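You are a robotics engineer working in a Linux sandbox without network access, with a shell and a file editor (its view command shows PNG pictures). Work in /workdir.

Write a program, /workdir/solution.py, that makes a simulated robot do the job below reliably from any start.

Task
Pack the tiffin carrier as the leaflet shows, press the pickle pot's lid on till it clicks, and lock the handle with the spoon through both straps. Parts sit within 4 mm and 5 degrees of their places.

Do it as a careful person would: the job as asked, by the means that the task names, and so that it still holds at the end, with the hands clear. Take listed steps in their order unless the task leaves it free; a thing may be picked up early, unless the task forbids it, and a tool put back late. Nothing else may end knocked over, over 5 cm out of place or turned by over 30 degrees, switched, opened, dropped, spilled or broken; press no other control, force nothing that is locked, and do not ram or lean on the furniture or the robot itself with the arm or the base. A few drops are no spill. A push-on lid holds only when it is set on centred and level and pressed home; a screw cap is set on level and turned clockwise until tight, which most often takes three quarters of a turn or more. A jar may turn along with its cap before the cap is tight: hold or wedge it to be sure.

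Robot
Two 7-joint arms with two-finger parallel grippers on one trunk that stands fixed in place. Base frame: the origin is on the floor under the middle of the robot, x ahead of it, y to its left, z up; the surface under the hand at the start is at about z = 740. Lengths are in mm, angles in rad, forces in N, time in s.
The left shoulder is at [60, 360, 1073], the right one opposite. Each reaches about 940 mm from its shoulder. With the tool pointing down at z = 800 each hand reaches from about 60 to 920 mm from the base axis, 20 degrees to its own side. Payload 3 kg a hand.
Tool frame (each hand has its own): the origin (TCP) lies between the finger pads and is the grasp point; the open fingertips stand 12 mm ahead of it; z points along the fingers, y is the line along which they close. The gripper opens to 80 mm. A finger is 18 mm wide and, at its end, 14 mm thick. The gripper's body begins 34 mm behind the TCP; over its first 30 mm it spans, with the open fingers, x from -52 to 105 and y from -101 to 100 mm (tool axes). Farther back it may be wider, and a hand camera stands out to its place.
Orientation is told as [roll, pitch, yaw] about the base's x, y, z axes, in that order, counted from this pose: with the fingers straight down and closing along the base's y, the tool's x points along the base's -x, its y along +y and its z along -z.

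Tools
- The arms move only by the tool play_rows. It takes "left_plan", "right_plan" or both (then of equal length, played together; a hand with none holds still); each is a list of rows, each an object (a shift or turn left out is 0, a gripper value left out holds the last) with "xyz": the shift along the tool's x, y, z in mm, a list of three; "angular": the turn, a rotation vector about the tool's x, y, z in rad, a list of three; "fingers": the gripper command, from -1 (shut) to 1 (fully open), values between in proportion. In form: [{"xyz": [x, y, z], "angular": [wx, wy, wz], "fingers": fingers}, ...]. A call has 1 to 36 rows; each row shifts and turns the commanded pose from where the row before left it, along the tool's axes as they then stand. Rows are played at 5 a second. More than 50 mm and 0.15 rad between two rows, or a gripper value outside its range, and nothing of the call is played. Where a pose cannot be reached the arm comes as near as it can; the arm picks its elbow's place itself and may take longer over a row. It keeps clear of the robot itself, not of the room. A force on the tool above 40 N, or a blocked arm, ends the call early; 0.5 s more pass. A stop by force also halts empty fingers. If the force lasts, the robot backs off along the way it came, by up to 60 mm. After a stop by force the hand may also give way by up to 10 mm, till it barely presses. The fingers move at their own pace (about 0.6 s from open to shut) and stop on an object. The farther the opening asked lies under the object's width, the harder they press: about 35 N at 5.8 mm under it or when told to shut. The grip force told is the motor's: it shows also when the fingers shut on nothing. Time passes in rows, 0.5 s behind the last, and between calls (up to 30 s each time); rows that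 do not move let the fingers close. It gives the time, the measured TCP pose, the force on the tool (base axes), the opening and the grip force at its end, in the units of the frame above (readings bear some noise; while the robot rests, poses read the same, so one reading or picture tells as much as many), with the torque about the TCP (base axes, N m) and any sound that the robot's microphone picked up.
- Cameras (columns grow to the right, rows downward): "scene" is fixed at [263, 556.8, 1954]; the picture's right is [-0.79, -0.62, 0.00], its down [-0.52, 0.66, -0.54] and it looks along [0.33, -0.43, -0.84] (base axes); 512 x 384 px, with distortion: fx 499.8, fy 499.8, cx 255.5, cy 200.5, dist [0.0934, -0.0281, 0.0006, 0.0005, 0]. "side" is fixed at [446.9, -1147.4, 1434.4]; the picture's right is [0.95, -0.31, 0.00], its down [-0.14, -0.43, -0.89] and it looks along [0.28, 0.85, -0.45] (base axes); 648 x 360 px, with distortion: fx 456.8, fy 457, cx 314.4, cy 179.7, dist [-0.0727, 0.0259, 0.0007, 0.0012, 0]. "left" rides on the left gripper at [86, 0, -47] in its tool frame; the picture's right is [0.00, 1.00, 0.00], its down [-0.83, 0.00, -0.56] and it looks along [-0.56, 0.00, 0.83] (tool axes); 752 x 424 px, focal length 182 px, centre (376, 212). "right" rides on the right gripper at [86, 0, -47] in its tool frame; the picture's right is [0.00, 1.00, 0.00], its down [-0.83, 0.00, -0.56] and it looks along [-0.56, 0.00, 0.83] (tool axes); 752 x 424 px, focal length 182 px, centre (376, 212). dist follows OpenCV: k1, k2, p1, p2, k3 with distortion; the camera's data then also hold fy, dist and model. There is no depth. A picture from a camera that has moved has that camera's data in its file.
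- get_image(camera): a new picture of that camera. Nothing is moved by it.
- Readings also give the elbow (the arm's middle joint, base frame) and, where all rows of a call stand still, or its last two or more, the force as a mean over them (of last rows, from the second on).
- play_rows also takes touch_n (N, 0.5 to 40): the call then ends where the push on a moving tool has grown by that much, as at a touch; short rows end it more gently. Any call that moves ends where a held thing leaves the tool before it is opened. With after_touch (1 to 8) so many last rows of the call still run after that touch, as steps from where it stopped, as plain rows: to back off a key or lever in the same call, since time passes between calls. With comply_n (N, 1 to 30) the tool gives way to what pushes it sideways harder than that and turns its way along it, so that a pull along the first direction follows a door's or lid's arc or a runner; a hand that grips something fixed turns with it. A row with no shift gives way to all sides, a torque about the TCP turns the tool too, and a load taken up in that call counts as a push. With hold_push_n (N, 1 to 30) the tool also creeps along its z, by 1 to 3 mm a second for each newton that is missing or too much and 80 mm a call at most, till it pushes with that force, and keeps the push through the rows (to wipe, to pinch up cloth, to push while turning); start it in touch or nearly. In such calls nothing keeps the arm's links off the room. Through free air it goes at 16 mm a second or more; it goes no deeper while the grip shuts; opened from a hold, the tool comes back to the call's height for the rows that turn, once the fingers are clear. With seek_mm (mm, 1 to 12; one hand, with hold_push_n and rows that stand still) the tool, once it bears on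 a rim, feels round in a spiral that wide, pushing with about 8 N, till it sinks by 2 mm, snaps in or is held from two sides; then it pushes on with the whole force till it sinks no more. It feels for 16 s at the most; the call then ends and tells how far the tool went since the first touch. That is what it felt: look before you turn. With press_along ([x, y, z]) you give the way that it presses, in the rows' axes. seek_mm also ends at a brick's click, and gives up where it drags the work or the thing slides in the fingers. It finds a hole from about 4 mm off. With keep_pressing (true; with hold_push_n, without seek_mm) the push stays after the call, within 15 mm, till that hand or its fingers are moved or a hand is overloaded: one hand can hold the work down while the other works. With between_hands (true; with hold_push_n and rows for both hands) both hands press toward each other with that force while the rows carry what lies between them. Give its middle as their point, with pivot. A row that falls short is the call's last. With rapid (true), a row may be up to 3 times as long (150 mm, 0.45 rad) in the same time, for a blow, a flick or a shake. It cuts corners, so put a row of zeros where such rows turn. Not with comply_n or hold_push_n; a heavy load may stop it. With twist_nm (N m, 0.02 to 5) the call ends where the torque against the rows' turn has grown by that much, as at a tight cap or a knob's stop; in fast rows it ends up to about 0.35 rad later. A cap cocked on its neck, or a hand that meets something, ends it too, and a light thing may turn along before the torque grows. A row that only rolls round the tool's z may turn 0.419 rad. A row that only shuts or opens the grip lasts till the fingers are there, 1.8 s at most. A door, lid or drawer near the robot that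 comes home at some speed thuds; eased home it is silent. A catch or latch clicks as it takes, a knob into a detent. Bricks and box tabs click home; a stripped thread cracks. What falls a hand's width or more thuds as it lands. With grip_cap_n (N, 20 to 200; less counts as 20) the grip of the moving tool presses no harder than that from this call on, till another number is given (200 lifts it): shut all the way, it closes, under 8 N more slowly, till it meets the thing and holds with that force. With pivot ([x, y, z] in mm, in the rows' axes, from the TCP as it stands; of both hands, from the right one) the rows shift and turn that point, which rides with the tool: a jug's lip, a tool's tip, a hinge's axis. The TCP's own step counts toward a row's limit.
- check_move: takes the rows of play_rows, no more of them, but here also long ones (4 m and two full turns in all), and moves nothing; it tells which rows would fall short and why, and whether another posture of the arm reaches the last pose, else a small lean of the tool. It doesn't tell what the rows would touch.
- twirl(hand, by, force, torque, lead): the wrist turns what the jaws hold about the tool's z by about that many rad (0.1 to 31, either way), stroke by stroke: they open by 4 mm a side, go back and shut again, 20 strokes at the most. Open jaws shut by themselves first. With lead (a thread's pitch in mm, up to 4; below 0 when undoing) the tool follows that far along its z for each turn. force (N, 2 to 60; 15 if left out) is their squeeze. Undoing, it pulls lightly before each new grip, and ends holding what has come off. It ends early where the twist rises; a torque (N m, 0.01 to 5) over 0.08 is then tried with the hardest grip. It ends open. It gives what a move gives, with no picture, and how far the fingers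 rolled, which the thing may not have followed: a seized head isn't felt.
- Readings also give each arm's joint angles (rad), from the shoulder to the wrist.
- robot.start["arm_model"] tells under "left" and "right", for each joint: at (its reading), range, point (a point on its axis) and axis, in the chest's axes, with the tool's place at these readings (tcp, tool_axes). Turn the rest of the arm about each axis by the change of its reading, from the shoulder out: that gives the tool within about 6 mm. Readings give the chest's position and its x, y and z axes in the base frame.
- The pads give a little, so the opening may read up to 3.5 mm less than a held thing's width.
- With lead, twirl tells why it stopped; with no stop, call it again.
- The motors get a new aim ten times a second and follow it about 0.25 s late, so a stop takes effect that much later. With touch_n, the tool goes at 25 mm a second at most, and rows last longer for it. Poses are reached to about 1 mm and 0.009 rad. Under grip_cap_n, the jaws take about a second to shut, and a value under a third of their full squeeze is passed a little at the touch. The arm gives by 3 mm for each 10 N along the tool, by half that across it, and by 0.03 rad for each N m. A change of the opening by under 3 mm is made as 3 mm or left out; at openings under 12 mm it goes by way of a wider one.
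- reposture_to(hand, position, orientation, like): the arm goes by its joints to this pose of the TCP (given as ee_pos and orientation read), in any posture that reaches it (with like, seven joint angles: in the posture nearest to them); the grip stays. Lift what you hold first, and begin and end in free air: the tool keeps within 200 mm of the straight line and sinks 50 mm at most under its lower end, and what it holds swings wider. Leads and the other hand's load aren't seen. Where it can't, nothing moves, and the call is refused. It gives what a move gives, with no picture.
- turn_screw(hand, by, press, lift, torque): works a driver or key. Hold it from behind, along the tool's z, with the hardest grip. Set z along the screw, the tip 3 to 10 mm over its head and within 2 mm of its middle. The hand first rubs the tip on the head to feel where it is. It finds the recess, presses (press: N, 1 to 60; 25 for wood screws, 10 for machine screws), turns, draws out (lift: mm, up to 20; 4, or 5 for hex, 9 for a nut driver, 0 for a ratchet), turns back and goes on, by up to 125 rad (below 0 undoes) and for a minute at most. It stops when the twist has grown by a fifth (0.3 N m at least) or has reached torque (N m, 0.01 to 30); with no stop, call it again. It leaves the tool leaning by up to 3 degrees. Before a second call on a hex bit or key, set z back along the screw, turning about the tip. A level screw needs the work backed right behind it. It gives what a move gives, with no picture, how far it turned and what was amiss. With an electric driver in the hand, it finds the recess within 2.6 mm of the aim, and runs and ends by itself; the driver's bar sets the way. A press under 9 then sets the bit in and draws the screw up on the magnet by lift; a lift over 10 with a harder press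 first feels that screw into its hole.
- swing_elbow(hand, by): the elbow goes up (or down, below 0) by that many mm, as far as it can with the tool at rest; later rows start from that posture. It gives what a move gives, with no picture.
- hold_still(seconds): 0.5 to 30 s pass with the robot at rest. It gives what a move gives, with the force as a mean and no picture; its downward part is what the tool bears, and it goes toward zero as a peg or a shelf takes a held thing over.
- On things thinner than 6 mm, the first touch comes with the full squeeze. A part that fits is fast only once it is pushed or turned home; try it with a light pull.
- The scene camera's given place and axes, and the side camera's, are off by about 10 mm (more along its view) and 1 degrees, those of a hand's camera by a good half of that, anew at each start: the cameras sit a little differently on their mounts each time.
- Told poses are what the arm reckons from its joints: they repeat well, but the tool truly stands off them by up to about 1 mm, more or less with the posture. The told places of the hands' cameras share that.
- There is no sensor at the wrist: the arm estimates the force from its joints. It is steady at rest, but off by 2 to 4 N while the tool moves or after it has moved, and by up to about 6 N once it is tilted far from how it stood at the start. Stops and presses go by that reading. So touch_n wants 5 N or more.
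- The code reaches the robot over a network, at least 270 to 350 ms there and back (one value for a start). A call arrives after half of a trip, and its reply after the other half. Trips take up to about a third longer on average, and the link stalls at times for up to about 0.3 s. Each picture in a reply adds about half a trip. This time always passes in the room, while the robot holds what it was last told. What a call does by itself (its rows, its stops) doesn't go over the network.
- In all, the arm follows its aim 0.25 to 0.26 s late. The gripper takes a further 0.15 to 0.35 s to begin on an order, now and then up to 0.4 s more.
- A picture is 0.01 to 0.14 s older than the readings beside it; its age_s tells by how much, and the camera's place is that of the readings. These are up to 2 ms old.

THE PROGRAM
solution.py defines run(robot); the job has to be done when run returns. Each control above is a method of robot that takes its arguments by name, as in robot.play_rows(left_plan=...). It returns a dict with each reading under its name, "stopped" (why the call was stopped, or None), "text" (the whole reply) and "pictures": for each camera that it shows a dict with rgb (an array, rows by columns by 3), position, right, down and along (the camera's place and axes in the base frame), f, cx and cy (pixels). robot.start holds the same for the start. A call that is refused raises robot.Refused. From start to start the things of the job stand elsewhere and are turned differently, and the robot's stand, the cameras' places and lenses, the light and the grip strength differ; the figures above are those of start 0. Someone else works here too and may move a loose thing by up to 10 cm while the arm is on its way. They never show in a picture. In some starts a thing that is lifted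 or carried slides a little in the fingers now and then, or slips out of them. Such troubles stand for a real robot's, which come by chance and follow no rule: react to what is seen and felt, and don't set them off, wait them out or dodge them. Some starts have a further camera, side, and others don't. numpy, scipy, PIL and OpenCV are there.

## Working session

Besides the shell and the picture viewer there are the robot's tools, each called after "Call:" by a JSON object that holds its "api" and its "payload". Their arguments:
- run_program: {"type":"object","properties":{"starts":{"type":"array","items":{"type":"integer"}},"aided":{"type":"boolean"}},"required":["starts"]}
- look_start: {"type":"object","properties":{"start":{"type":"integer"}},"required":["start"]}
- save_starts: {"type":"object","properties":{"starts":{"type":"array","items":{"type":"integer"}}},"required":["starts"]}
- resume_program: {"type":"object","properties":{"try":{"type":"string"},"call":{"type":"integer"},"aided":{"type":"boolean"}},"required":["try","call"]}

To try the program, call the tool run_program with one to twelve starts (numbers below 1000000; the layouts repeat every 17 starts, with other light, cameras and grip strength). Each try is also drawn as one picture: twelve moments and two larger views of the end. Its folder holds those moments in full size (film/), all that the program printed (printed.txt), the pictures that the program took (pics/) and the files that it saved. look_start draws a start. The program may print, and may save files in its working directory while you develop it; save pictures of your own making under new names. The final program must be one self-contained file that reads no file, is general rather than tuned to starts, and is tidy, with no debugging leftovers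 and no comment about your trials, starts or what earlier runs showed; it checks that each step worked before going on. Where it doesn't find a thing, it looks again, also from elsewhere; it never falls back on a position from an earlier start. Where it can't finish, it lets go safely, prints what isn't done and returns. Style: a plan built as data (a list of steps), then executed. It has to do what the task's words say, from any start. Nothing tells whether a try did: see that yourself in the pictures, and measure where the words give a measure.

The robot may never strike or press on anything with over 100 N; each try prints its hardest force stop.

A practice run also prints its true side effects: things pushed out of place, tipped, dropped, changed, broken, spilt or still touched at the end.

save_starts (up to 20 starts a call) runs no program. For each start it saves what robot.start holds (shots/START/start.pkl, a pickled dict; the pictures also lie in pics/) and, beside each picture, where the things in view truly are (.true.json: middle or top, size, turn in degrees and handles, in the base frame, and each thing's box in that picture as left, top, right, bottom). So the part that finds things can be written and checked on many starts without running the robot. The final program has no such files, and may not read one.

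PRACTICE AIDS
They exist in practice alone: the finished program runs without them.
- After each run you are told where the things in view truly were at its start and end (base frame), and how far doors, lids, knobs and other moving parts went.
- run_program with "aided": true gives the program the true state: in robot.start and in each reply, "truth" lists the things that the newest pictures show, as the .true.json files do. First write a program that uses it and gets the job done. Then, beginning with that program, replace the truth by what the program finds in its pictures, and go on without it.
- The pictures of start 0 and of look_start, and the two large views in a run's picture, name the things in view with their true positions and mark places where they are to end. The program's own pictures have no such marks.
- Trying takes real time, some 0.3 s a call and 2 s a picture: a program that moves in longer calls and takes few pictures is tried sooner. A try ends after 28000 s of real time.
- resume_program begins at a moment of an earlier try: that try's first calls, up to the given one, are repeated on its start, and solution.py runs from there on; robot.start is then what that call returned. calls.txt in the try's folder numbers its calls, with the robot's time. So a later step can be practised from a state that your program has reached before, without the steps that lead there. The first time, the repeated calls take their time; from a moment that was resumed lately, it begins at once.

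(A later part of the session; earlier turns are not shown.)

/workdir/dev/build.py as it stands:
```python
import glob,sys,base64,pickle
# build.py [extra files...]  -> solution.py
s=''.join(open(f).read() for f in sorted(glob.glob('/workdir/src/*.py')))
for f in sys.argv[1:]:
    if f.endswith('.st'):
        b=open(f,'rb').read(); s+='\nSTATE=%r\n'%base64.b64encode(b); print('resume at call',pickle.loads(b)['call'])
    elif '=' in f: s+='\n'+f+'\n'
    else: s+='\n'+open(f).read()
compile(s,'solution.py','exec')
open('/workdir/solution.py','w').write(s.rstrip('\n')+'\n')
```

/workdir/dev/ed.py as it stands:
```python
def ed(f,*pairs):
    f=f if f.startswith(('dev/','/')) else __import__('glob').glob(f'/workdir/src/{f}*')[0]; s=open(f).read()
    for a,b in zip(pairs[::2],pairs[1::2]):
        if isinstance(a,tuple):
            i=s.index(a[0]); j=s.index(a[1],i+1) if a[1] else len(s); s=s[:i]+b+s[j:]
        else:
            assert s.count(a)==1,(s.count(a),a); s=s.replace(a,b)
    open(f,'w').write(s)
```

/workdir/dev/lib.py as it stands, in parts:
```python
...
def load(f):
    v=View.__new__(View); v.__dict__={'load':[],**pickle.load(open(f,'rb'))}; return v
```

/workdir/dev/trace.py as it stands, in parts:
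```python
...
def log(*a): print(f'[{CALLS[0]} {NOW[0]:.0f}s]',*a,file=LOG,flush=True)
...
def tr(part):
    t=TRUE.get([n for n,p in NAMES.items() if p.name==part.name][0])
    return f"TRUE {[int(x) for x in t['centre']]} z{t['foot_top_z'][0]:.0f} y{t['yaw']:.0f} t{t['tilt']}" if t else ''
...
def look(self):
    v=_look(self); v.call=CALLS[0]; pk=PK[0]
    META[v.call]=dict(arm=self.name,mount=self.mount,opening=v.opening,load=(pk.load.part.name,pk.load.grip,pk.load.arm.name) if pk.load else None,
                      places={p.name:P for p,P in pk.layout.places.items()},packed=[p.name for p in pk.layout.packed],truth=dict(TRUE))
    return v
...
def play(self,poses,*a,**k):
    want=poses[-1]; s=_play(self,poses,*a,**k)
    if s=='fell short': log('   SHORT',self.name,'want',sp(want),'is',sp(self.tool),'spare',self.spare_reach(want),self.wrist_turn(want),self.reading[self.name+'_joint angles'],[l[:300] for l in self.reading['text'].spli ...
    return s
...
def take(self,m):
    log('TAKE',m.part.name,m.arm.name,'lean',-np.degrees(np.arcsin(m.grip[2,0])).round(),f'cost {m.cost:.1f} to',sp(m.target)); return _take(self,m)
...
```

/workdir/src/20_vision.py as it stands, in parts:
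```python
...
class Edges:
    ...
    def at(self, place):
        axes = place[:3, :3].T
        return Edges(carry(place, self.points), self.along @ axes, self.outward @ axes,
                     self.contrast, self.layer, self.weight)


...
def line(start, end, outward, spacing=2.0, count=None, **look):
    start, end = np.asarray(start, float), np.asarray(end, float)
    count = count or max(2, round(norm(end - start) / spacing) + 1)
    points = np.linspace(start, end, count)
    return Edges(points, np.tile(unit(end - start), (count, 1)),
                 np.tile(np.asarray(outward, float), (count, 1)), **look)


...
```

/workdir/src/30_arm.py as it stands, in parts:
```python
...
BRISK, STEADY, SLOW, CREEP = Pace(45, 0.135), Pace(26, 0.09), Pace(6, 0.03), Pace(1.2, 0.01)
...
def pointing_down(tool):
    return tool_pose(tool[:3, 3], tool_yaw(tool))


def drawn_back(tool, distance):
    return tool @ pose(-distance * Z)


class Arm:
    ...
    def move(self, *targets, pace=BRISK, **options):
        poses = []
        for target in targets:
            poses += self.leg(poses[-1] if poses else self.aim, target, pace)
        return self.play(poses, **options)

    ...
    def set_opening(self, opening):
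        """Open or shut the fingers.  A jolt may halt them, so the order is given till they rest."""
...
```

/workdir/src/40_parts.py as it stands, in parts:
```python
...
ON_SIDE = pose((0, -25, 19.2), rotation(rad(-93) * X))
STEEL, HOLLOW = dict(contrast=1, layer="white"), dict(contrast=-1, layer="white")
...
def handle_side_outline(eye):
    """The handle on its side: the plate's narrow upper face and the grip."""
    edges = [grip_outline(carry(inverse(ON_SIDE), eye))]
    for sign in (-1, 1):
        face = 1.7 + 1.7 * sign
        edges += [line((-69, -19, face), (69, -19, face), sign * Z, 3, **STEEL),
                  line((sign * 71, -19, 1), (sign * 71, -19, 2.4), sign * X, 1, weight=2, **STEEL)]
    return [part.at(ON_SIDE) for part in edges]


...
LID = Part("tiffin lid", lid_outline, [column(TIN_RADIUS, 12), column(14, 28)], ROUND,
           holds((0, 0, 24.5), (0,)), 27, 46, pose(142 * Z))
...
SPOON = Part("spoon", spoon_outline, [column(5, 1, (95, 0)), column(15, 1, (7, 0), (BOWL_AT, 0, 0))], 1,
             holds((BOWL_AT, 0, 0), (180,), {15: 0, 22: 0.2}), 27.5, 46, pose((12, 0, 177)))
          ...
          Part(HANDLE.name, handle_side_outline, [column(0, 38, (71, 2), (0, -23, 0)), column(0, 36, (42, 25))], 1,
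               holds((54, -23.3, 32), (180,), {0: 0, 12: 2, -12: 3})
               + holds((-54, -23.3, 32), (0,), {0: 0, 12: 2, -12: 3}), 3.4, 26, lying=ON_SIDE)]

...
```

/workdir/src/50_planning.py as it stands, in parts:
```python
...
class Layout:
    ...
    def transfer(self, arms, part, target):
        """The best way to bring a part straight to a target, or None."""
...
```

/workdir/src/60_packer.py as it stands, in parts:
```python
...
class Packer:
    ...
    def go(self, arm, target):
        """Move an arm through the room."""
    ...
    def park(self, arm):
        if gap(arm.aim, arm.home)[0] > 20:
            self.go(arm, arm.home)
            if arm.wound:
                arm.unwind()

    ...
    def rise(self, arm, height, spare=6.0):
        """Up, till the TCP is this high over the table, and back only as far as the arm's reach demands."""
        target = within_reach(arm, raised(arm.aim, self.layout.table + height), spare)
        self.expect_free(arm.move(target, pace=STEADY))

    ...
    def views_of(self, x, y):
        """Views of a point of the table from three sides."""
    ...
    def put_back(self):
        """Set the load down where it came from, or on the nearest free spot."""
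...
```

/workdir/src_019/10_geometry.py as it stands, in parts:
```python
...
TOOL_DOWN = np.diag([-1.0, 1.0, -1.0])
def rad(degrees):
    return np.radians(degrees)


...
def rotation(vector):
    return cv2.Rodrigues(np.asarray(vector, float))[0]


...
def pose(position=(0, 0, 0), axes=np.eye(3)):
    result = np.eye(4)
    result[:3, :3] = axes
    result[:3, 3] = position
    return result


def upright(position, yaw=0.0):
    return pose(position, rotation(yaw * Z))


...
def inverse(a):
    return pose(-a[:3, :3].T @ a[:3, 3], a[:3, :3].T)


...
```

```bash
cd /workdir; cat > /tmp/e.py <<'EOF'
exec(open('dev/ed.py').read())
ed('40',('        face = 1.7 + 1.7 * sign','    return [part.at(ON_SIDE)'),
'''        face = 2 + 2.2 * sign
        edges += [line((-69, -18.6, face), (69, -18.6, face), sign * Z, 3, **STEEL),
                  line((sign * 71, -18.6, 1), (sign * 71, -18.6, 3), sign * X, 1, weight=2, **STEEL)]
''','-23.3, 32), (180,), {0: 0, 12: 2, -12: 3})','-23.5, 32), (180,), {0: 0, 12: 2, -12: 3})','-23.3, 32), (0,), {0: 0, 12: 2, -12: 3}), 3.4, 26','-23.5, 32), (0,), {0: 0, 12: 2, -12: 3}), 4, 26')
EOF
python3 /tmp/e.py; cat > dev/x4.py <<'EOF'
def exp(pk):
    L,R=pk.arms
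    mv=pk.layout.transfer([R],LID,pk.layout.places[LID]); pk.take(mv)
    tool=pose((600,-20,1070),rotation(np.pi/2*X)@TOOL_DOWN)
    pk.go(R,pointing_down(drawn_back(tool,100))); R.move(drawn_back(tool,100),tool,pace=STEADY)
    P=R.aim@inverse(pk.load.grip); log('lid',P)
    base=pose((600,-20+26,1070),rotation(-np.pi/2*X)@TOOL_DOWN)
    L.play([L.aim],80); pk.go(L,pointing_down(drawn_back(base,170)))
    for d in (170,110,60):
        L.move(drawn_back(base,d),pace=STEADY); L.look(); log('under',d,R.look().tool@inverse(pk.load.grip))
    L.move(drawn_back(base,200),pointing_down(drawn_back(base,200)),pace=STEADY); pk.park(L)
    R.move(drawn_back(tool,100),pointing_down(drawn_back(tool,100)),pace=STEADY)
    pk.put_back()
    mv=pk.layout.transfer([R],SPOON,pk.layout.places[SPOON]); pk.take(mv)
    pk.go(R,upright((780,-120,740+22),rad(-70))@pk.load.grip); R.set_opening(50); pk.load=None
    pk.rise(R,120); R.look(); pk.rise(R,250); pk.views_of(780,-120); log(tr(SPOON), TRUE['tiffin spoon'])
EOF
python3 dev/build.py dev/trace.py dev/x4.py runs/020_start21/state_8.st UPTO=0 'PRE="exp(pk)"'
```

```text
resume at call 247
```

Call:
{"api": "resume_program", "payload": {"try": "020_start21", "call": 247, "aided": true}}

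```text
start 21: the program ran to its end; ended at 510 s after 64 calls; force stops 0; side effects: none; picture: runs/024_start21/film.png
truly, at the start (base frame, mm): tiffin frame middle [772.0, 64.0, 837.0], turned -90.0 degrees; chicken rice tin middle [642.0, 296.0, 766.0], turned 104.0 degrees; curry tin middle [791.0, -137.0, 766.0], turned -91.0 degrees; salad tin middle [848.0, 328.0, 766.0], turned -77.0 degrees; pickle pot middle [846.0, 468.0, 754.0], turned -64.0 degrees; tiffin lid middle [627.0, -119.0, 754.0], turned -166.0 degrees; tiffin handle middle [659.0, -332.0, 765.0], turned -72.0 degrees; tiffin spoon middle [585.0, 98.0, 759.0], turned -76.0 degrees; pickle pot lid middle [743.0, 465.0, 746.0], turned 8.0 degrees; spoon rest middle [585.0, 98.0, 749.0], turned -76.0 degrees
truly, at the end (base frame, mm): tiffin frame middle [676.0, 155.0, 837.0], turned -90.0 degrees; chicken rice tin middle [676.0, 154.0, 770.0], turned 63.0 degrees; curry tin middle [676.0, 155.0, 816.0], turned -21.0 degrees; salad tin middle [677.0, 155.0, 862.0], turned -167.0 degrees; pickle pot middle [679.0, 154.0, 860.0], turned -134.0 degrees; tiffin lid middle [627.0, -119.0, 754.0], turned -166.0 degrees; tiffin handle middle [659.0, -332.0, 765.0], turned -72.0 degrees; tiffin spoon middle [778.0, -121.0, 742.0], turned -70.0 degrees; pickle pot lid middle [679.0, 154.0, 872.0], turned -52.0 degrees; spoon rest middle [586.0, 98.0, 749.0], turned -76.0 degrees
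done
```

```bash
cd /workdir && wc -l src/*.py && cat src/00_head.py src/10_geometry.py src/20_vision.py
```

```text
   17 src/00_head.py
   91 src/10_geometry.py
  259 src/20_vision.py
  100 src/25_calibration.py
  184 src/30_arm.py
  297 src/40_parts.py
  132 src/45_finding.py
  326 src/50_planning.py
   79 src/55_ways.py
  537 src/60_packer.py
   33 src/70_plan.py
 2055 total
"""Pack a tiffin carrier with two arms.

The job is a list of steps (PLAN, at the end of the file).  Every step looks
for its part, takes it, measures how it lies in the fingers, sets it in its
place and looks at the result.  Lengths are in mm and angles in rad; a pose is
a 4 x 4 matrix in the robot's base frame.
"""
import contextlib
import copy
import itertools
from dataclasses import dataclass, field, replace

import cv2
import numpy as np
from scipy.optimize import least_squares
from scipy.spatial.transform import Rotation

# ---------------------------------------------------------------- geometry

X, Y, Z = np.eye(3)
TOOL_DOWN = np.diag([-1.0, 1.0, -1.0])


def rad(degrees):
    return np.radians(degrees)


def wrap(angle, period=2 * np.pi):
    return (angle + period / 2) % period - period / 2


def norm(v):
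    return np.linalg.norm(v, axis=-1)


def unit(v):
    return v / np.maximum(norm(v), 1e-9)[..., None]


def heading(angle):
    """The level unit vector (or vectors) at this angle from the base's x."""
    angle = np.asarray(angle, float)
    return np.stack([np.cos(angle), np.sin(angle), np.zeros_like(angle)], -1)


def rotation(vector):
    return cv2.Rodrigues(np.asarray(vector, float))[0]


def rotation_vector(matrix):
    return Rotation.from_matrix(matrix[:3, :3]).as_rotvec()


def pose(position=(0, 0, 0), axes=np.eye(3)):
    result = np.eye(4)
    result[:3, :3] = axes
    result[:3, 3] = position
    return result


def upright(position, yaw=0.0):
    return pose(position, rotation(yaw * Z))


def tool_pose(position, yaw=0.0, lean=0.0):
    """Fingers down, camera facing along yaw; lean > 0 points the fingers that way too."""
    return pose(position, rotation(yaw * Z) @ rotation(-lean * Y) @ TOOL_DOWN)


def inverse(a):
    return pose(-a[:3, :3].T @ a[:3, 3], a[:3, :3].T)


def carry(a, points):
    return np.asarray(points, float) @ a[:3, :3].T + a[:3, 3]


def shifted(a, offset):
    return pose(a[:3, 3] + offset, a[:3, :3])


def nudged(a, step):
    """Pose a after a small shift and turn (six numbers) in its own axes."""
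    return a @ pose(step[:3], rotation(step[3:6]))


def turned_copies(place, turns):
    return np.array([place @ upright((0, 0, 0), 2 * np.pi * k / turns) for k in range(turns)])


def yaw_of(a):
    return np.arctan2(a[1, 0], a[0, 0])


def tilt_of(a):
    return np.arccos(np.clip(a[2, 2], -1, 1))


def gap(a, b):
    """Distance and angle between two poses."""
    return norm(a[:3, 3] - b[:3, 3]), norm(rotation_vector(inverse(a) @ b))


def between(a, b, share):
    turn = rotation_vector(inverse(a) @ b)
    return pose(a[:3, 3] + share * (b[:3, 3] - a[:3, 3]), a[:3, :3] @ rotation(share * turn))


# ---------------------------------------------------------------- pictures

CAMERA_DIP = np.arctan2(0.5624, 0.8269)
NOMINAL_MOUNT = pose((86, 0, -47), np.array([
    [0, -np.cos(CAMERA_DIP), -np.sin(CAMERA_DIP)],
    [1, 0, 0],
    [0, -np.sin(CAMERA_DIP), np.cos(CAMERA_DIP)]]))


def sample(image, uv):
    """Interpolated values of an image at an array of pixel positions (n x m x 2)."""
    uv = np.nan_to_num(uv).astype(np.float32)
    return cv2.remap(image, uv[..., 0], uv[..., 1], cv2.INTER_CUBIC, borderMode=cv2.BORDER_REPLICATE)


class View:
    """A hand camera's picture, with the pose of the tool and of the camera."""

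    def __init__(self, picture, mount=NOMINAL_MOUNT, opening=80.0):
        axes = np.column_stack([picture["right"], picture["down"], picture["along"]])
        told = pose(picture["position"], Rotation.from_matrix(axes).as_matrix())
        self.tool = told @ inverse(NOMINAL_MOUNT)
        self.camera = self.tool @ mount
        self.opening = opening
        self.rgb = np.ascontiguousarray(picture["rgb"])
        self.focal = float(picture["f"])
        self.centre = np.array([picture["cx"], picture["cy"]], float) - 0.5
        self.layers = {}
        self.load = []

    @property
    def eye(self):
        return self.camera[:3, 3]

    def from_tool(self):
        """The same view in the tool's frame, for things that ride in the hand."""
        other = copy.copy(self)
        other.tool, other.camera = np.eye(4), inverse(self.tool) @ self.camera
        return other

    def layer(self, name):
        """The picture as grey, as colour, or as the strength of white, red or blue."""
        if name not in self.layers:
            rgb = self.rgb.astype(np.float32)
            red, green, blue = cv2.split(rgb)
            self.layers[name] = {"grey": lambda: (red + green + blue) / 3,
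                                 "colour": lambda: rgb,
                                 "white": lambda: rgb.min(2),
                                 "red": lambda: red - (green + blue) / 2,
                                 "blue": lambda: blue - (red + green) / 2}[name]()
        return self.layers[name]

    def project(self, points):
        local = carry(inverse(self.camera), points)
        depth = np.where(local[..., 2:] > 5, local[..., 2:], np.nan)
        return local[..., :2] / depth * self.focal + self.centre

    def rays(self, uv):
        """Directions, in the camera's axes, of pixel positions."""
        flat = (np.asarray(uv, float) - self.centre) / self.focal
        return np.concatenate([flat, np.ones_like(flat[..., :1])], -1)

    def inside(self, uv, margin=3):
        height, width = self.rgb.shape[:2]
        return ((uv[..., 0] > margin) & (uv[..., 0] < width - 1 - margin)
                & (uv[..., 1] > margin) & (uv[..., 1] < height - 1 - margin))

    def sees(self, points):
        uv = self.project(points)
        inside = self.inside(uv)
        pixel = np.where(inside[..., None], uv, 0).round().astype(int)
        return inside & (self.cover()[pixel[..., 1], pixel[..., 0]] == 0)

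    def past(self, load):
        """The same view with a load in the way: convex clouds of points in the tool's frame."""
        other = copy.copy(self)
        other.load = load
        return other

    def cover(self):
        """Mask of what the own hand and its load hide."""
        mask = np.zeros(self.rgb.shape[:2], np.uint8)
        for solid in hand_in_picture(self.opening) + self.load:
            uv = self.project(carry(self.tool, solid))
            uv = uv[np.isfinite(uv).all(1)]
            if len(uv) > 2:
                corners = cv2.convexHull(np.clip(uv, -3000, 3000).round().astype(np.int32))
                cv2.fillConvexPoly(mask, corners, 1)
        return cv2.dilate(mask, np.ones((5, 5), np.uint8))


def box_corners(xs, ys, zs):
    return np.array(list(itertools.product(xs, ys, zs)), float)


def drum(radius, low, high):
    """Points that span an upright cylinder."""
    ring = radius * heading(np.linspace(0, 2 * np.pi, 36, endpoint=False))
    return np.vstack([ring + low * Z, ring + high * Z])


def hand_in_picture(opening):
    """The convex parts of the hand that its own camera sees, in the tool's frame."""
    half = opening / 2
    parts = [box_corners((-22, 22), (-103, 103), (-60, -34))]
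    for side in (-1, 1):
        pad = box_corners((-9.5, 9.5), (half - 1, half + 15), (-6, 11))
        shank = np.vstack([box_corners((-11, 11), (half + 8, half + 17), (-5,)),
                           box_corners((-11, 11), (half + 12, half + 28), (-21, -36))])
        parts += [pad * (1, side, 1), shank * (1, side, 1)]
    return parts


@dataclass
class Edges:
    """Points on a thing's edges, in its own frame.

    along and outward are directions at each point.  contrast is +1 where the
    inner side is the brighter in the named layer, -1 where it is the darker and
    0 where either may be.
    """
    points: np.ndarray
    along: np.ndarray
    outward: np.ndarray
    contrast: int = 0
    layer: str = "colour"
    weight: float = 1.0

    def only(self, chosen):
        return Edges(self.points[chosen], self.along[chosen], self.outward[chosen],
                     self.contrast, self.layer, self.weight)

    def at(self, place):
        axes = place[:3, :3].T
        return Edges(carry(place, self.points), self.along @ axes, self.outward @ axes,
                     self.contrast, self.layer, self.weight)


def merged(outline):
    """The same edges in as few groups as their looks allow."""
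    groups = {}
    for edges in outline:
        groups.setdefault((edges.contrast, edges.layer, edges.weight), []).append(edges)
    return [Edges(*(np.vstack([getattr(edges, name) for edges in group]) for name in ("points", "along", "outward")),
                  *look) for look, group in groups.items()]


def line(start, end, outward, spacing=2.0, count=None, **look):
    start, end = np.asarray(start, float), np.asarray(end, float)
    count = count or max(2, round(norm(end - start) / spacing) + 1)
    points = np.linspace(start, end, count)
    return Edges(points, np.tile(unit(end - start), (count, 1)),
                 np.tile(np.asarray(outward, float), (count, 1)), **look)


def circle(radius, height, count=90, **look):
    angles = np.linspace(0, 2 * np.pi, count, endpoint=False)
    return Edges(radius * heading(angles) + height * Z, heading(angles + np.pi / 2), heading(angles), **look)


def edge_profiles(view, edges, reach, cover=None):
    """Strength of the picture's edges across the model's edges (given in the base frame).

    Returns the indices of the points in sight, their pixels and normals, the
    offsets searched and the strength at each of them.
    """
    uv = view.project(edges.points)
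    tangent = unit(view.project(edges.points + 0.3 * edges.along) - uv)
    normal = tangent[:, ::-1] * (1, -1)
    normal *= np.sign(np.sum(normal * (view.project(edges.points + 0.3 * edges.outward) - uv), 1))[:, None]
    seen = np.flatnonzero(view.inside(uv) & np.isfinite(normal).all(1))
    if cover is not None:
        pixel = uv[seen].round().astype(int)
        seen = seen[cover[pixel[:, 1], pixel[:, 0]] == 0]
    uv, tangent, normal = uv[seen], tangent[seen], normal[seen]
    offsets = np.arange(-reach - 1, reach + 1.01, 0.5)
    if not len(seen):
        return seen, uv, normal, offsets[1:-1], np.zeros((0, len(offsets) - 2))
    track = uv[:, None] + offsets[None, :, None] * normal[:, None]
    image = view.layer(edges.layer)
    profile = sum(sample(image, track + k * tangent[:, None]) for k in (-1, 0, 1)) / 3
    slope = profile[:, :-2] - profile[:, 2:]
    if slope.ndim == 3:
        strength = norm(slope) / np.sqrt(3)
    else:
        strength = slope * edges.contrast if edges.contrast else np.abs(slope)
    return seen, uv, normal, offsets[1:-1], strength


def find_edges(view, edges, reach, cover=None, faint=2.5):
    """For each model point in sight, the picture's edge near it.

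    Returns indices, the edge's pixels, the normals there and a trust from 0 to 1.
    """
    seen, uv, normal, offsets, strength = edge_profiles(view, edges, reach, cover)
    middle = strength[:, 1:-1]
    peak = (middle >= strength[:, :-2]) & (middle > strength[:, 2:]) & (middle > faint)
    merit = np.sqrt(np.where(peak, middle, 0)) * np.exp(-0.5 * (offsets[1:-1] / reach) ** 2)
    rows, best = np.arange(len(seen)), merit.argmax(1) + 1
    before, top, after = (strength[rows, best + k] for k in (-1, 0, 1))
    shift = offsets[best] + 0.25 * (before - after) / np.minimum(before - 2 * top + after, -1e-6)
    found = peak[rows, best - 1]
    trust = np.where(found, top / (np.abs(top) + 8), 0)
    return seen, uv + np.where(found, shift, 0)[:, None] * normal, normal, trust


@dataclass
class Fit:
    """A fitted pose, the share of the model's visible edges that the pictures confirm, and their number."""
    place: np.ndarray
    share: float
    count: int

    @property
    def merit(self):
        """The number of confirmed edges, less a part of the others."""
        return self.count * (1.3 - 0.3 / max(self.share, 0.01))


def fit_pose(outline, views, guess, play, reaches=(6, 3, 1.5, 1.5)):
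    """Refine a thing's pose till its edges lie on those in the pictures.

    outline(eye) gives the thing's edges as seen from a point of its own frame.
    play is how far the pose may be off the guess: three shifts and three turns
    in the thing's axes, 0 for what is known.
    """
    free = np.flatnonzero(play)
    stiffness = np.diag(1 / np.square(np.asarray(play, float)[free]))
    covers = [view.cover() for view in views]
    place, misses, trusts, weights = guess, np.zeros(0), np.zeros(0), np.zeros(0)
    for reach in reaches:
        hits = []
        for number, (view, cover) in enumerate(zip(views, covers)):
            for edges in merged(outline(carry(inverse(place), view.eye))):
                seen, uv, normal, trust = find_edges(view, edges.at(place), reach, cover)
                hits.append((np.full(len(seen), number), edges.points[seen], view.rays(uv)[:, :2],
                             normal * view.focal, trust, np.full(len(seen), edges.weight)))
        numbers, points, aims, normals, trusts, weights = (np.concatenate(column) for column in zip(*hits))
        if len(points) < 8:
            return Fit(guess, 0.0, 0)
        for _ in range(5):
            to_camera = np.array([inverse(view.camera) @ place for view in views])[numbers]
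            local = np.einsum("nij,nj->ni", to_camera[:, :3, :3], points) + to_camera[:, :3, 3]
            flat = local[:, :2] / local[:, 2:]
            misses = np.sum((flat - aims) * normals, 1)
            slope = np.column_stack([normals, -np.sum(normals * flat, 1)]) / local[:, 2:]
            slope = np.einsum("ni,nij->nj", slope, to_camera[:, :3, :3])
            slope = np.hstack([slope, np.cross(points, slope)])[:, free]
            say = weights * trusts ** 2 / (1 + (misses / (0.3 * reach)) ** 2)
            off_guess = inverse(guess) @ place
            off_guess = np.r_[off_guess[:3, 3], rotation_vector(off_guess)][free]
            step = np.zeros(6)
            step[free] = -np.linalg.solve(slope.T @ (slope * say[:, None]) + stiffness,
                                          slope.T @ (say * misses) + stiffness @ off_guess)
            place = nudged(place, step)
    confirmed = (trusts > 0.35) & (np.abs(misses) < 0.8)
    return Fit(place, float(np.sum(weights * confirmed) / weights.sum()), int(confirmed.sum()))
```

```bash
cd /workdir && cat src/25_calibration.py src/30_arm.py
```

```text
# ---------------------------------------------------------------- hand cameras

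def finger_edges(opening):
    """Edges of the fingers' bright side faces, in the tool's frame."""
    white = dict(contrast=1, layer="grey", spacing=1.0)
    result = []
    for side in (-1, 1):
        def at(x, y, z):
            return x, side * (opening / 2 + y), z
        result += [line(at(9, 9.42, -3), at(9, 9.42, 8.5), -side * Y, **white),
                   line(at(9, 14.51, -3), at(9, 14.51, 8.5), side * Y, **white),
                   line(at(9, 10.8, 10.43), at(9, 13, 10.43), Z, weight=2, **white),
                   line(at(10.5, 15.64, -7), at(10.5, 24.27, -20), side * Y, **white),
                   line(at(10.5, 25.5, -23), at(10.5, 25.5, -28), side * Y, **white),
                   line(at(10.5, 15, -30.14), at(10.5, 25, -30.14), -Z, **white)]
    return result


def features(view):
    grey = cv2.createCLAHE(2.0, (6, 4)).apply(cv2.cvtColor(view.rgb, cv2.COLOR_RGB2GRAY))
    free = 255 - 255 * cv2.dilate(view.cover(), np.ones((45, 45), np.uint8))
    sift = cv2.SIFT_create(2500, contrastThreshold=0.02, enable_precise_upscale=True)
    marks, looks = sift.detectAndCompute(grey, free)
    if looks is None:
        return np.zeros((0, 2)), np.zeros(0), np.zeros((0, 128), np.float32)
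    return (np.array([mark.pt for mark in marks]), np.array([mark.size for mark in marks]),
            np.sqrt(looks / looks.sum(1, keepdims=True)))


def matched_rays(views):
    """Pairs of rays to one spot of the room: view numbers, both rays and a weight."""
    found = [features(view) for view in views]
    pairs = []
    for i, j in itertools.combinations(range(len(views)), 2):
        (uv_i, size_i, look_i), (uv_j, size_j, look_j) = found[i], found[j]
        if norm(views[i].eye - views[j].eye) < 40 or min(len(uv_i), len(uv_j)) < 2:
            continue
        alike = look_i @ look_j.T
        rows, partner = np.arange(len(uv_i)), alike.argmax(1)
        mutual = alike.argmax(0)[partner] == rows
        second, first = np.sort(np.partition(alike, -2, axis=1)[:, -2:], axis=1).T
        ray_i, ray_j = views[i].rays(uv_i), views[j].rays(uv_j[partner])
        off_plane = np.sum(np.cross(unit(views[j].eye - views[i].eye), unit(ray_i) @ views[i].camera[:3, :3].T)
                           * (unit(ray_j) @ views[j].camera[:3, :3].T), 1)
        good = mutual & (1 - first < 0.64 * (1 - second)) & (np.abs(off_plane) < 0.06)
        weight = 1 / np.maximum(1, np.maximum(size_i, size_j[partner]) / 3)
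        pairs.append(np.column_stack([rows * 0 + i, rows * 0 + j, ray_i, ray_j, weight])[good])
    return np.vstack(pairs) if pairs else np.zeros((0, 9))


def ray_misses(views, pairs, mount):
    """By how many pixels matched rays miss each other with the camera on this mount."""
    cameras = np.array([view.tool @ mount for view in views])
    one, other = cameras[pairs[:, 0].astype(int)], cameras[pairs[:, 1].astype(int)]
    a = np.einsum("nij,nj->ni", one[:, :3, :3], pairs[:, 2:5])
    b = np.einsum("nij,nj->ni", other[:, :3, :3], pairs[:, 5:8])
    base = other[:, :3, 3] - one[:, :3, 3]
    slope_a = np.einsum("nji,nj->ni", one[:, :3, :2], np.cross(b, base))
    slope_b = np.einsum("nji,nj->ni", other[:, :3, :2], np.cross(base, a))
    miss = np.sum(np.cross(base, a) * b, 1) / np.hypot(norm(slope_a), norm(slope_b))
    return miss * views[0].focal * pairs[:, 8]


def calibrate_mount(views):
    """Where the camera really sits on the hand, from views of the room and of the own fingers.

    Returns None if the views disagree.
    """
    pairs = matched_rays(views)
    if len(pairs) < 60:
        return None
    scale = np.array([1, 1, 1, 0.01, 0.01, 0.01])

    def mount(x):
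        return nudged(NOMINAL_MOUNT, x * scale)

    def finger_misses(x, points, pixels, normals, weights):
        local = carry(inverse(mount(x)), points)
        uv = local[:, :2] / local[:, 2:] * views[0].focal + views[0].centre
        return weights * np.sum((uv - pixels) * normals, 1)

    x = np.zeros(6)
    for slack in (3, 1, 0.3):
        x = least_squares(lambda x: ray_misses(views, pairs, mount(x)), x, loss="cauchy", f_scale=slack).x
    for reach in (5, 3, 1.5):
        hits = []
        for view in views:
            view.camera = view.tool @ mount(x)
            for edges in finger_edges(view.opening):
                seen, uv, normal, trust = find_edges(view, edges.at(view.tool), reach, faint=12)
                hits.append((edges.points[seen], uv, normal, 0.4 * edges.weight * trust))
        hits = [np.concatenate(column) for column in zip(*hits)]
        x = least_squares(lambda x: np.r_[ray_misses(views, pairs, mount(x)), finger_misses(x, *hits)],
                          x, loss="cauchy", f_scale=0.15 * reach).x
    for view in views:
        view.camera = view.tool @ mount(x)
    agreed = np.mean(np.abs(ray_misses(views, pairs, mount(x))) < 1) > 0.4
    return mount(x) if agreed and norm(x[:3]) < 35 else None


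# ---------------------------------------------------------------- arms

WRIST_BACK, WRIST_OFFSET, ARM_LENGTH = 207.0, 88.0, 719.0
WRIST_RANGE = (-3.648, 2.077)
FINGERTIP = 10.5


class Trouble(Exception):
    """A step did not go as it should have."""


@dataclass
class Pace:
    """The longest shift and turn of one row."""
    shift: float
    turn: float


BRISK, STEADY, SLOW, CREEP = Pace(45, 0.135), Pace(26, 0.09), Pace(6, 0.03), Pace(1.2, 0.01)


def in_rows(start, end):
    """The way to a pose in as few rows as the robot takes."""
    distance, angle = gap(start, end)
    count = int(max(distance / 49.5, angle / 0.148)) + 1
    return [between(start, end, (k + 1) / count) for k in range(count)]


def easing(rows):
    """The shares of a way that are done after each row; the first row and the last are shorter."""
    steps = np.ones(int(np.ceil(rows)) + 1 if rows > 1 else 1)
    steps[[0, -1]] = 0.5
    return np.cumsum(steps) / steps.sum()


def tool_yaw(tool):
    """The yaw that a tool would have if it were turned to point down by the shortest way."""
    return np.arctan2(-tool[1, 0] - tool[0, 1], tool[1, 1] - tool[0, 0])


def pointing_down(tool):
    return tool_pose(tool[:3, 3], tool_yaw(tool))


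def drawn_back(tool, distance):
    return tool @ pose(-distance * Z)


class Arm:
    """One arm with its gripper and its camera."""

    def __init__(self, robot, name):
        self.robot, self.name = robot, name
        self.side = 1 if name == "left" else -1
        start = self.reading = robot.start
        self.shoulder = np.add(start["chest position"],
                               np.dot(start["arm_model"][name]["point"][0], start["chest axes"]))
        self.home = tool_pose((420, self.side * 450, 1080))
        self.posture = start[name + "_joint angles"]
        self.mount = NOMINAL_MOUNT
        self.aim = self.tool
        self.sounds = ""

    # What the arm can do.

    def wrist(self, tools):
        """Where the wrist stands, as near to the shoulder as may be, for tool poses."""
        axis = tools[..., :3, 2]
        flange = tools[..., :3, 3] - WRIST_BACK * axis
        away = flange - self.shoulder
        return flange - WRIST_OFFSET * unit(away - axis * np.sum(away * axis, -1, keepdims=True))

    def spare_reach(self, tools):
        return ARM_LENGTH - norm(self.wrist(tools) - self.shoulder)

    def wrist_turn(self, tools):
        """The last joint's angle for tool poses, and how far that is from its limits."""
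        axis = tools[..., :3, 2]
        outward = tools[..., :3, 3] - WRIST_BACK * axis - self.wrist(tools)
        turn = self.side * np.arctan2(-np.sum(outward * tools[..., :3, 1], -1),
                                      -np.sum(outward * tools[..., :3, 0], -1))
        middle, half = np.mean(WRIST_RANGE), np.ptp(WRIST_RANGE) / 2
        off_middle = wrap(turn - middle)
        return middle + off_middle, half - np.abs(off_middle)

    def swing(self, start, end):
        """The turn about the vertical from one tool pose to another that the last joint allows."""
        def yaw(tool):
            away = tool[:3, 3] - self.shoulder
            return np.arctan2(away[1], away[0]) + self.side * self.wrist_turn(tool)[0]
        rough = yaw(end) - yaw(start)
        return rough + wrap(tool_yaw(end) - tool_yaw(start) - rough)

    def leg(self, start, end, pace):
        """Poses, one for each row, that lead straight from start to end."""
        swing = self.swing(start, end)
        if gap(start, end)[1] < 0.3 and abs(swing) > np.pi:
            swing = wrap(swing)
        unswung = pose(end[:3, 3], rotation(-swing * Z) @ end[:3, :3])
        distance, lean = gap(start, unswung)
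        poses = []
        for share in easing(max(distance / pace.shift, (abs(swing) + lean) / pace.turn)):
            at = between(start, unswung, share)
            poses.append(pose(at[:3, 3], rotation(share * swing * Z) @ at[:3, :3]))
        return poses

    # What the arm tells.

    @property
    def tool(self):
        axes = Rotation.from_euler("xyz", self.reading[self.name + "_orientation"]).as_matrix()
        return pose(self.reading[self.name + "_ee_pos"], axes @ TOOL_DOWN)

    @property
    def opening(self):
        return self.reading[self.name + "_opening"]

    @property
    def squeeze(self):
        return self.reading[self.name + "_grasp_force"]

    @property
    def wound(self):
        """Whether the elbow has wandered aside."""
        return abs(self.reading[self.name + "_joint angles"][2]) > 0.7

    def grips(self, width):
        return 0.5 * width < self.opening < width + 4 and self.squeeze > 8

    def look(self):
        """A new view.  Its camera's place tells the tool's pose best, so moves go on from that."""
        reply = self.robot.get_image(camera=self.name)
        self.sounds += reply.get("heard") or ""
        view = View(reply["pictures"][self.name], self.mount, self.opening)
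        self.aim = view.tool
        return view

    # What the arm does.

    def play(self, poses, opening=None, **options):
        """Go through these poses, one a row.  Returns why the arm stopped early, or None."""
        poses = [step for a, b in zip([self.aim] + poses, poses) for step in in_rows(a, b)]
        for first in range(0, len(poses), 36):
            rows = []
            for target in poses[first:first + 36]:
                step = inverse(self.aim) @ target
                rows.append({"xyz": step[:3, 3].tolist(), "angular": rotation_vector(step).tolist()})
                self.aim = target
            if opening is not None and first == 0:
                rows[0]["fingers"] = float(np.clip(opening / 40 - 1, -1, 1))
            try:
                self.reading = self.robot.play_rows(**{self.name + "_plan": rows}, **options)
            except self.robot.Refused as refusal:
                self.aim = self.tool
                raise Trouble(f"the {self.name} arm refused a move: {refusal}") from None
            self.sounds += self.reading.get("heard") or ""
            distance, angle = gap(self.aim, self.tool)
            if self.reading["stopped"] or distance > 12 or angle > 0.06:
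                self.aim = self.tool
                return self.reading["stopped"] or "fell short"
        return None

    def move(self, *targets, pace=BRISK, **options):
        poses = []
        for target in targets:
            poses += self.leg(poses[-1] if poses else self.aim, target, pace)
        return self.play(poses, **options)

    def unwind(self):
        """At home: bring the elbow back up."""
        with contextlib.suppress(self.robot.Refused):
            self.reading = self.robot.reposture_to(hand=self.name, position=self.home[:3, 3].tolist(),
                                                   orientation=[0, 0, 0], like=self.posture)
            self.aim = self.tool

    def set_opening(self, opening):
        """Open or shut the fingers.  A jolt may halt them, so the order is given till they rest."""
        for attempt in range(5):
            before = self.opening
            stopped = self.play([self.aim], opening)
            if attempt and not stopped and abs(self.opening - before) < 0.3:
                break
```

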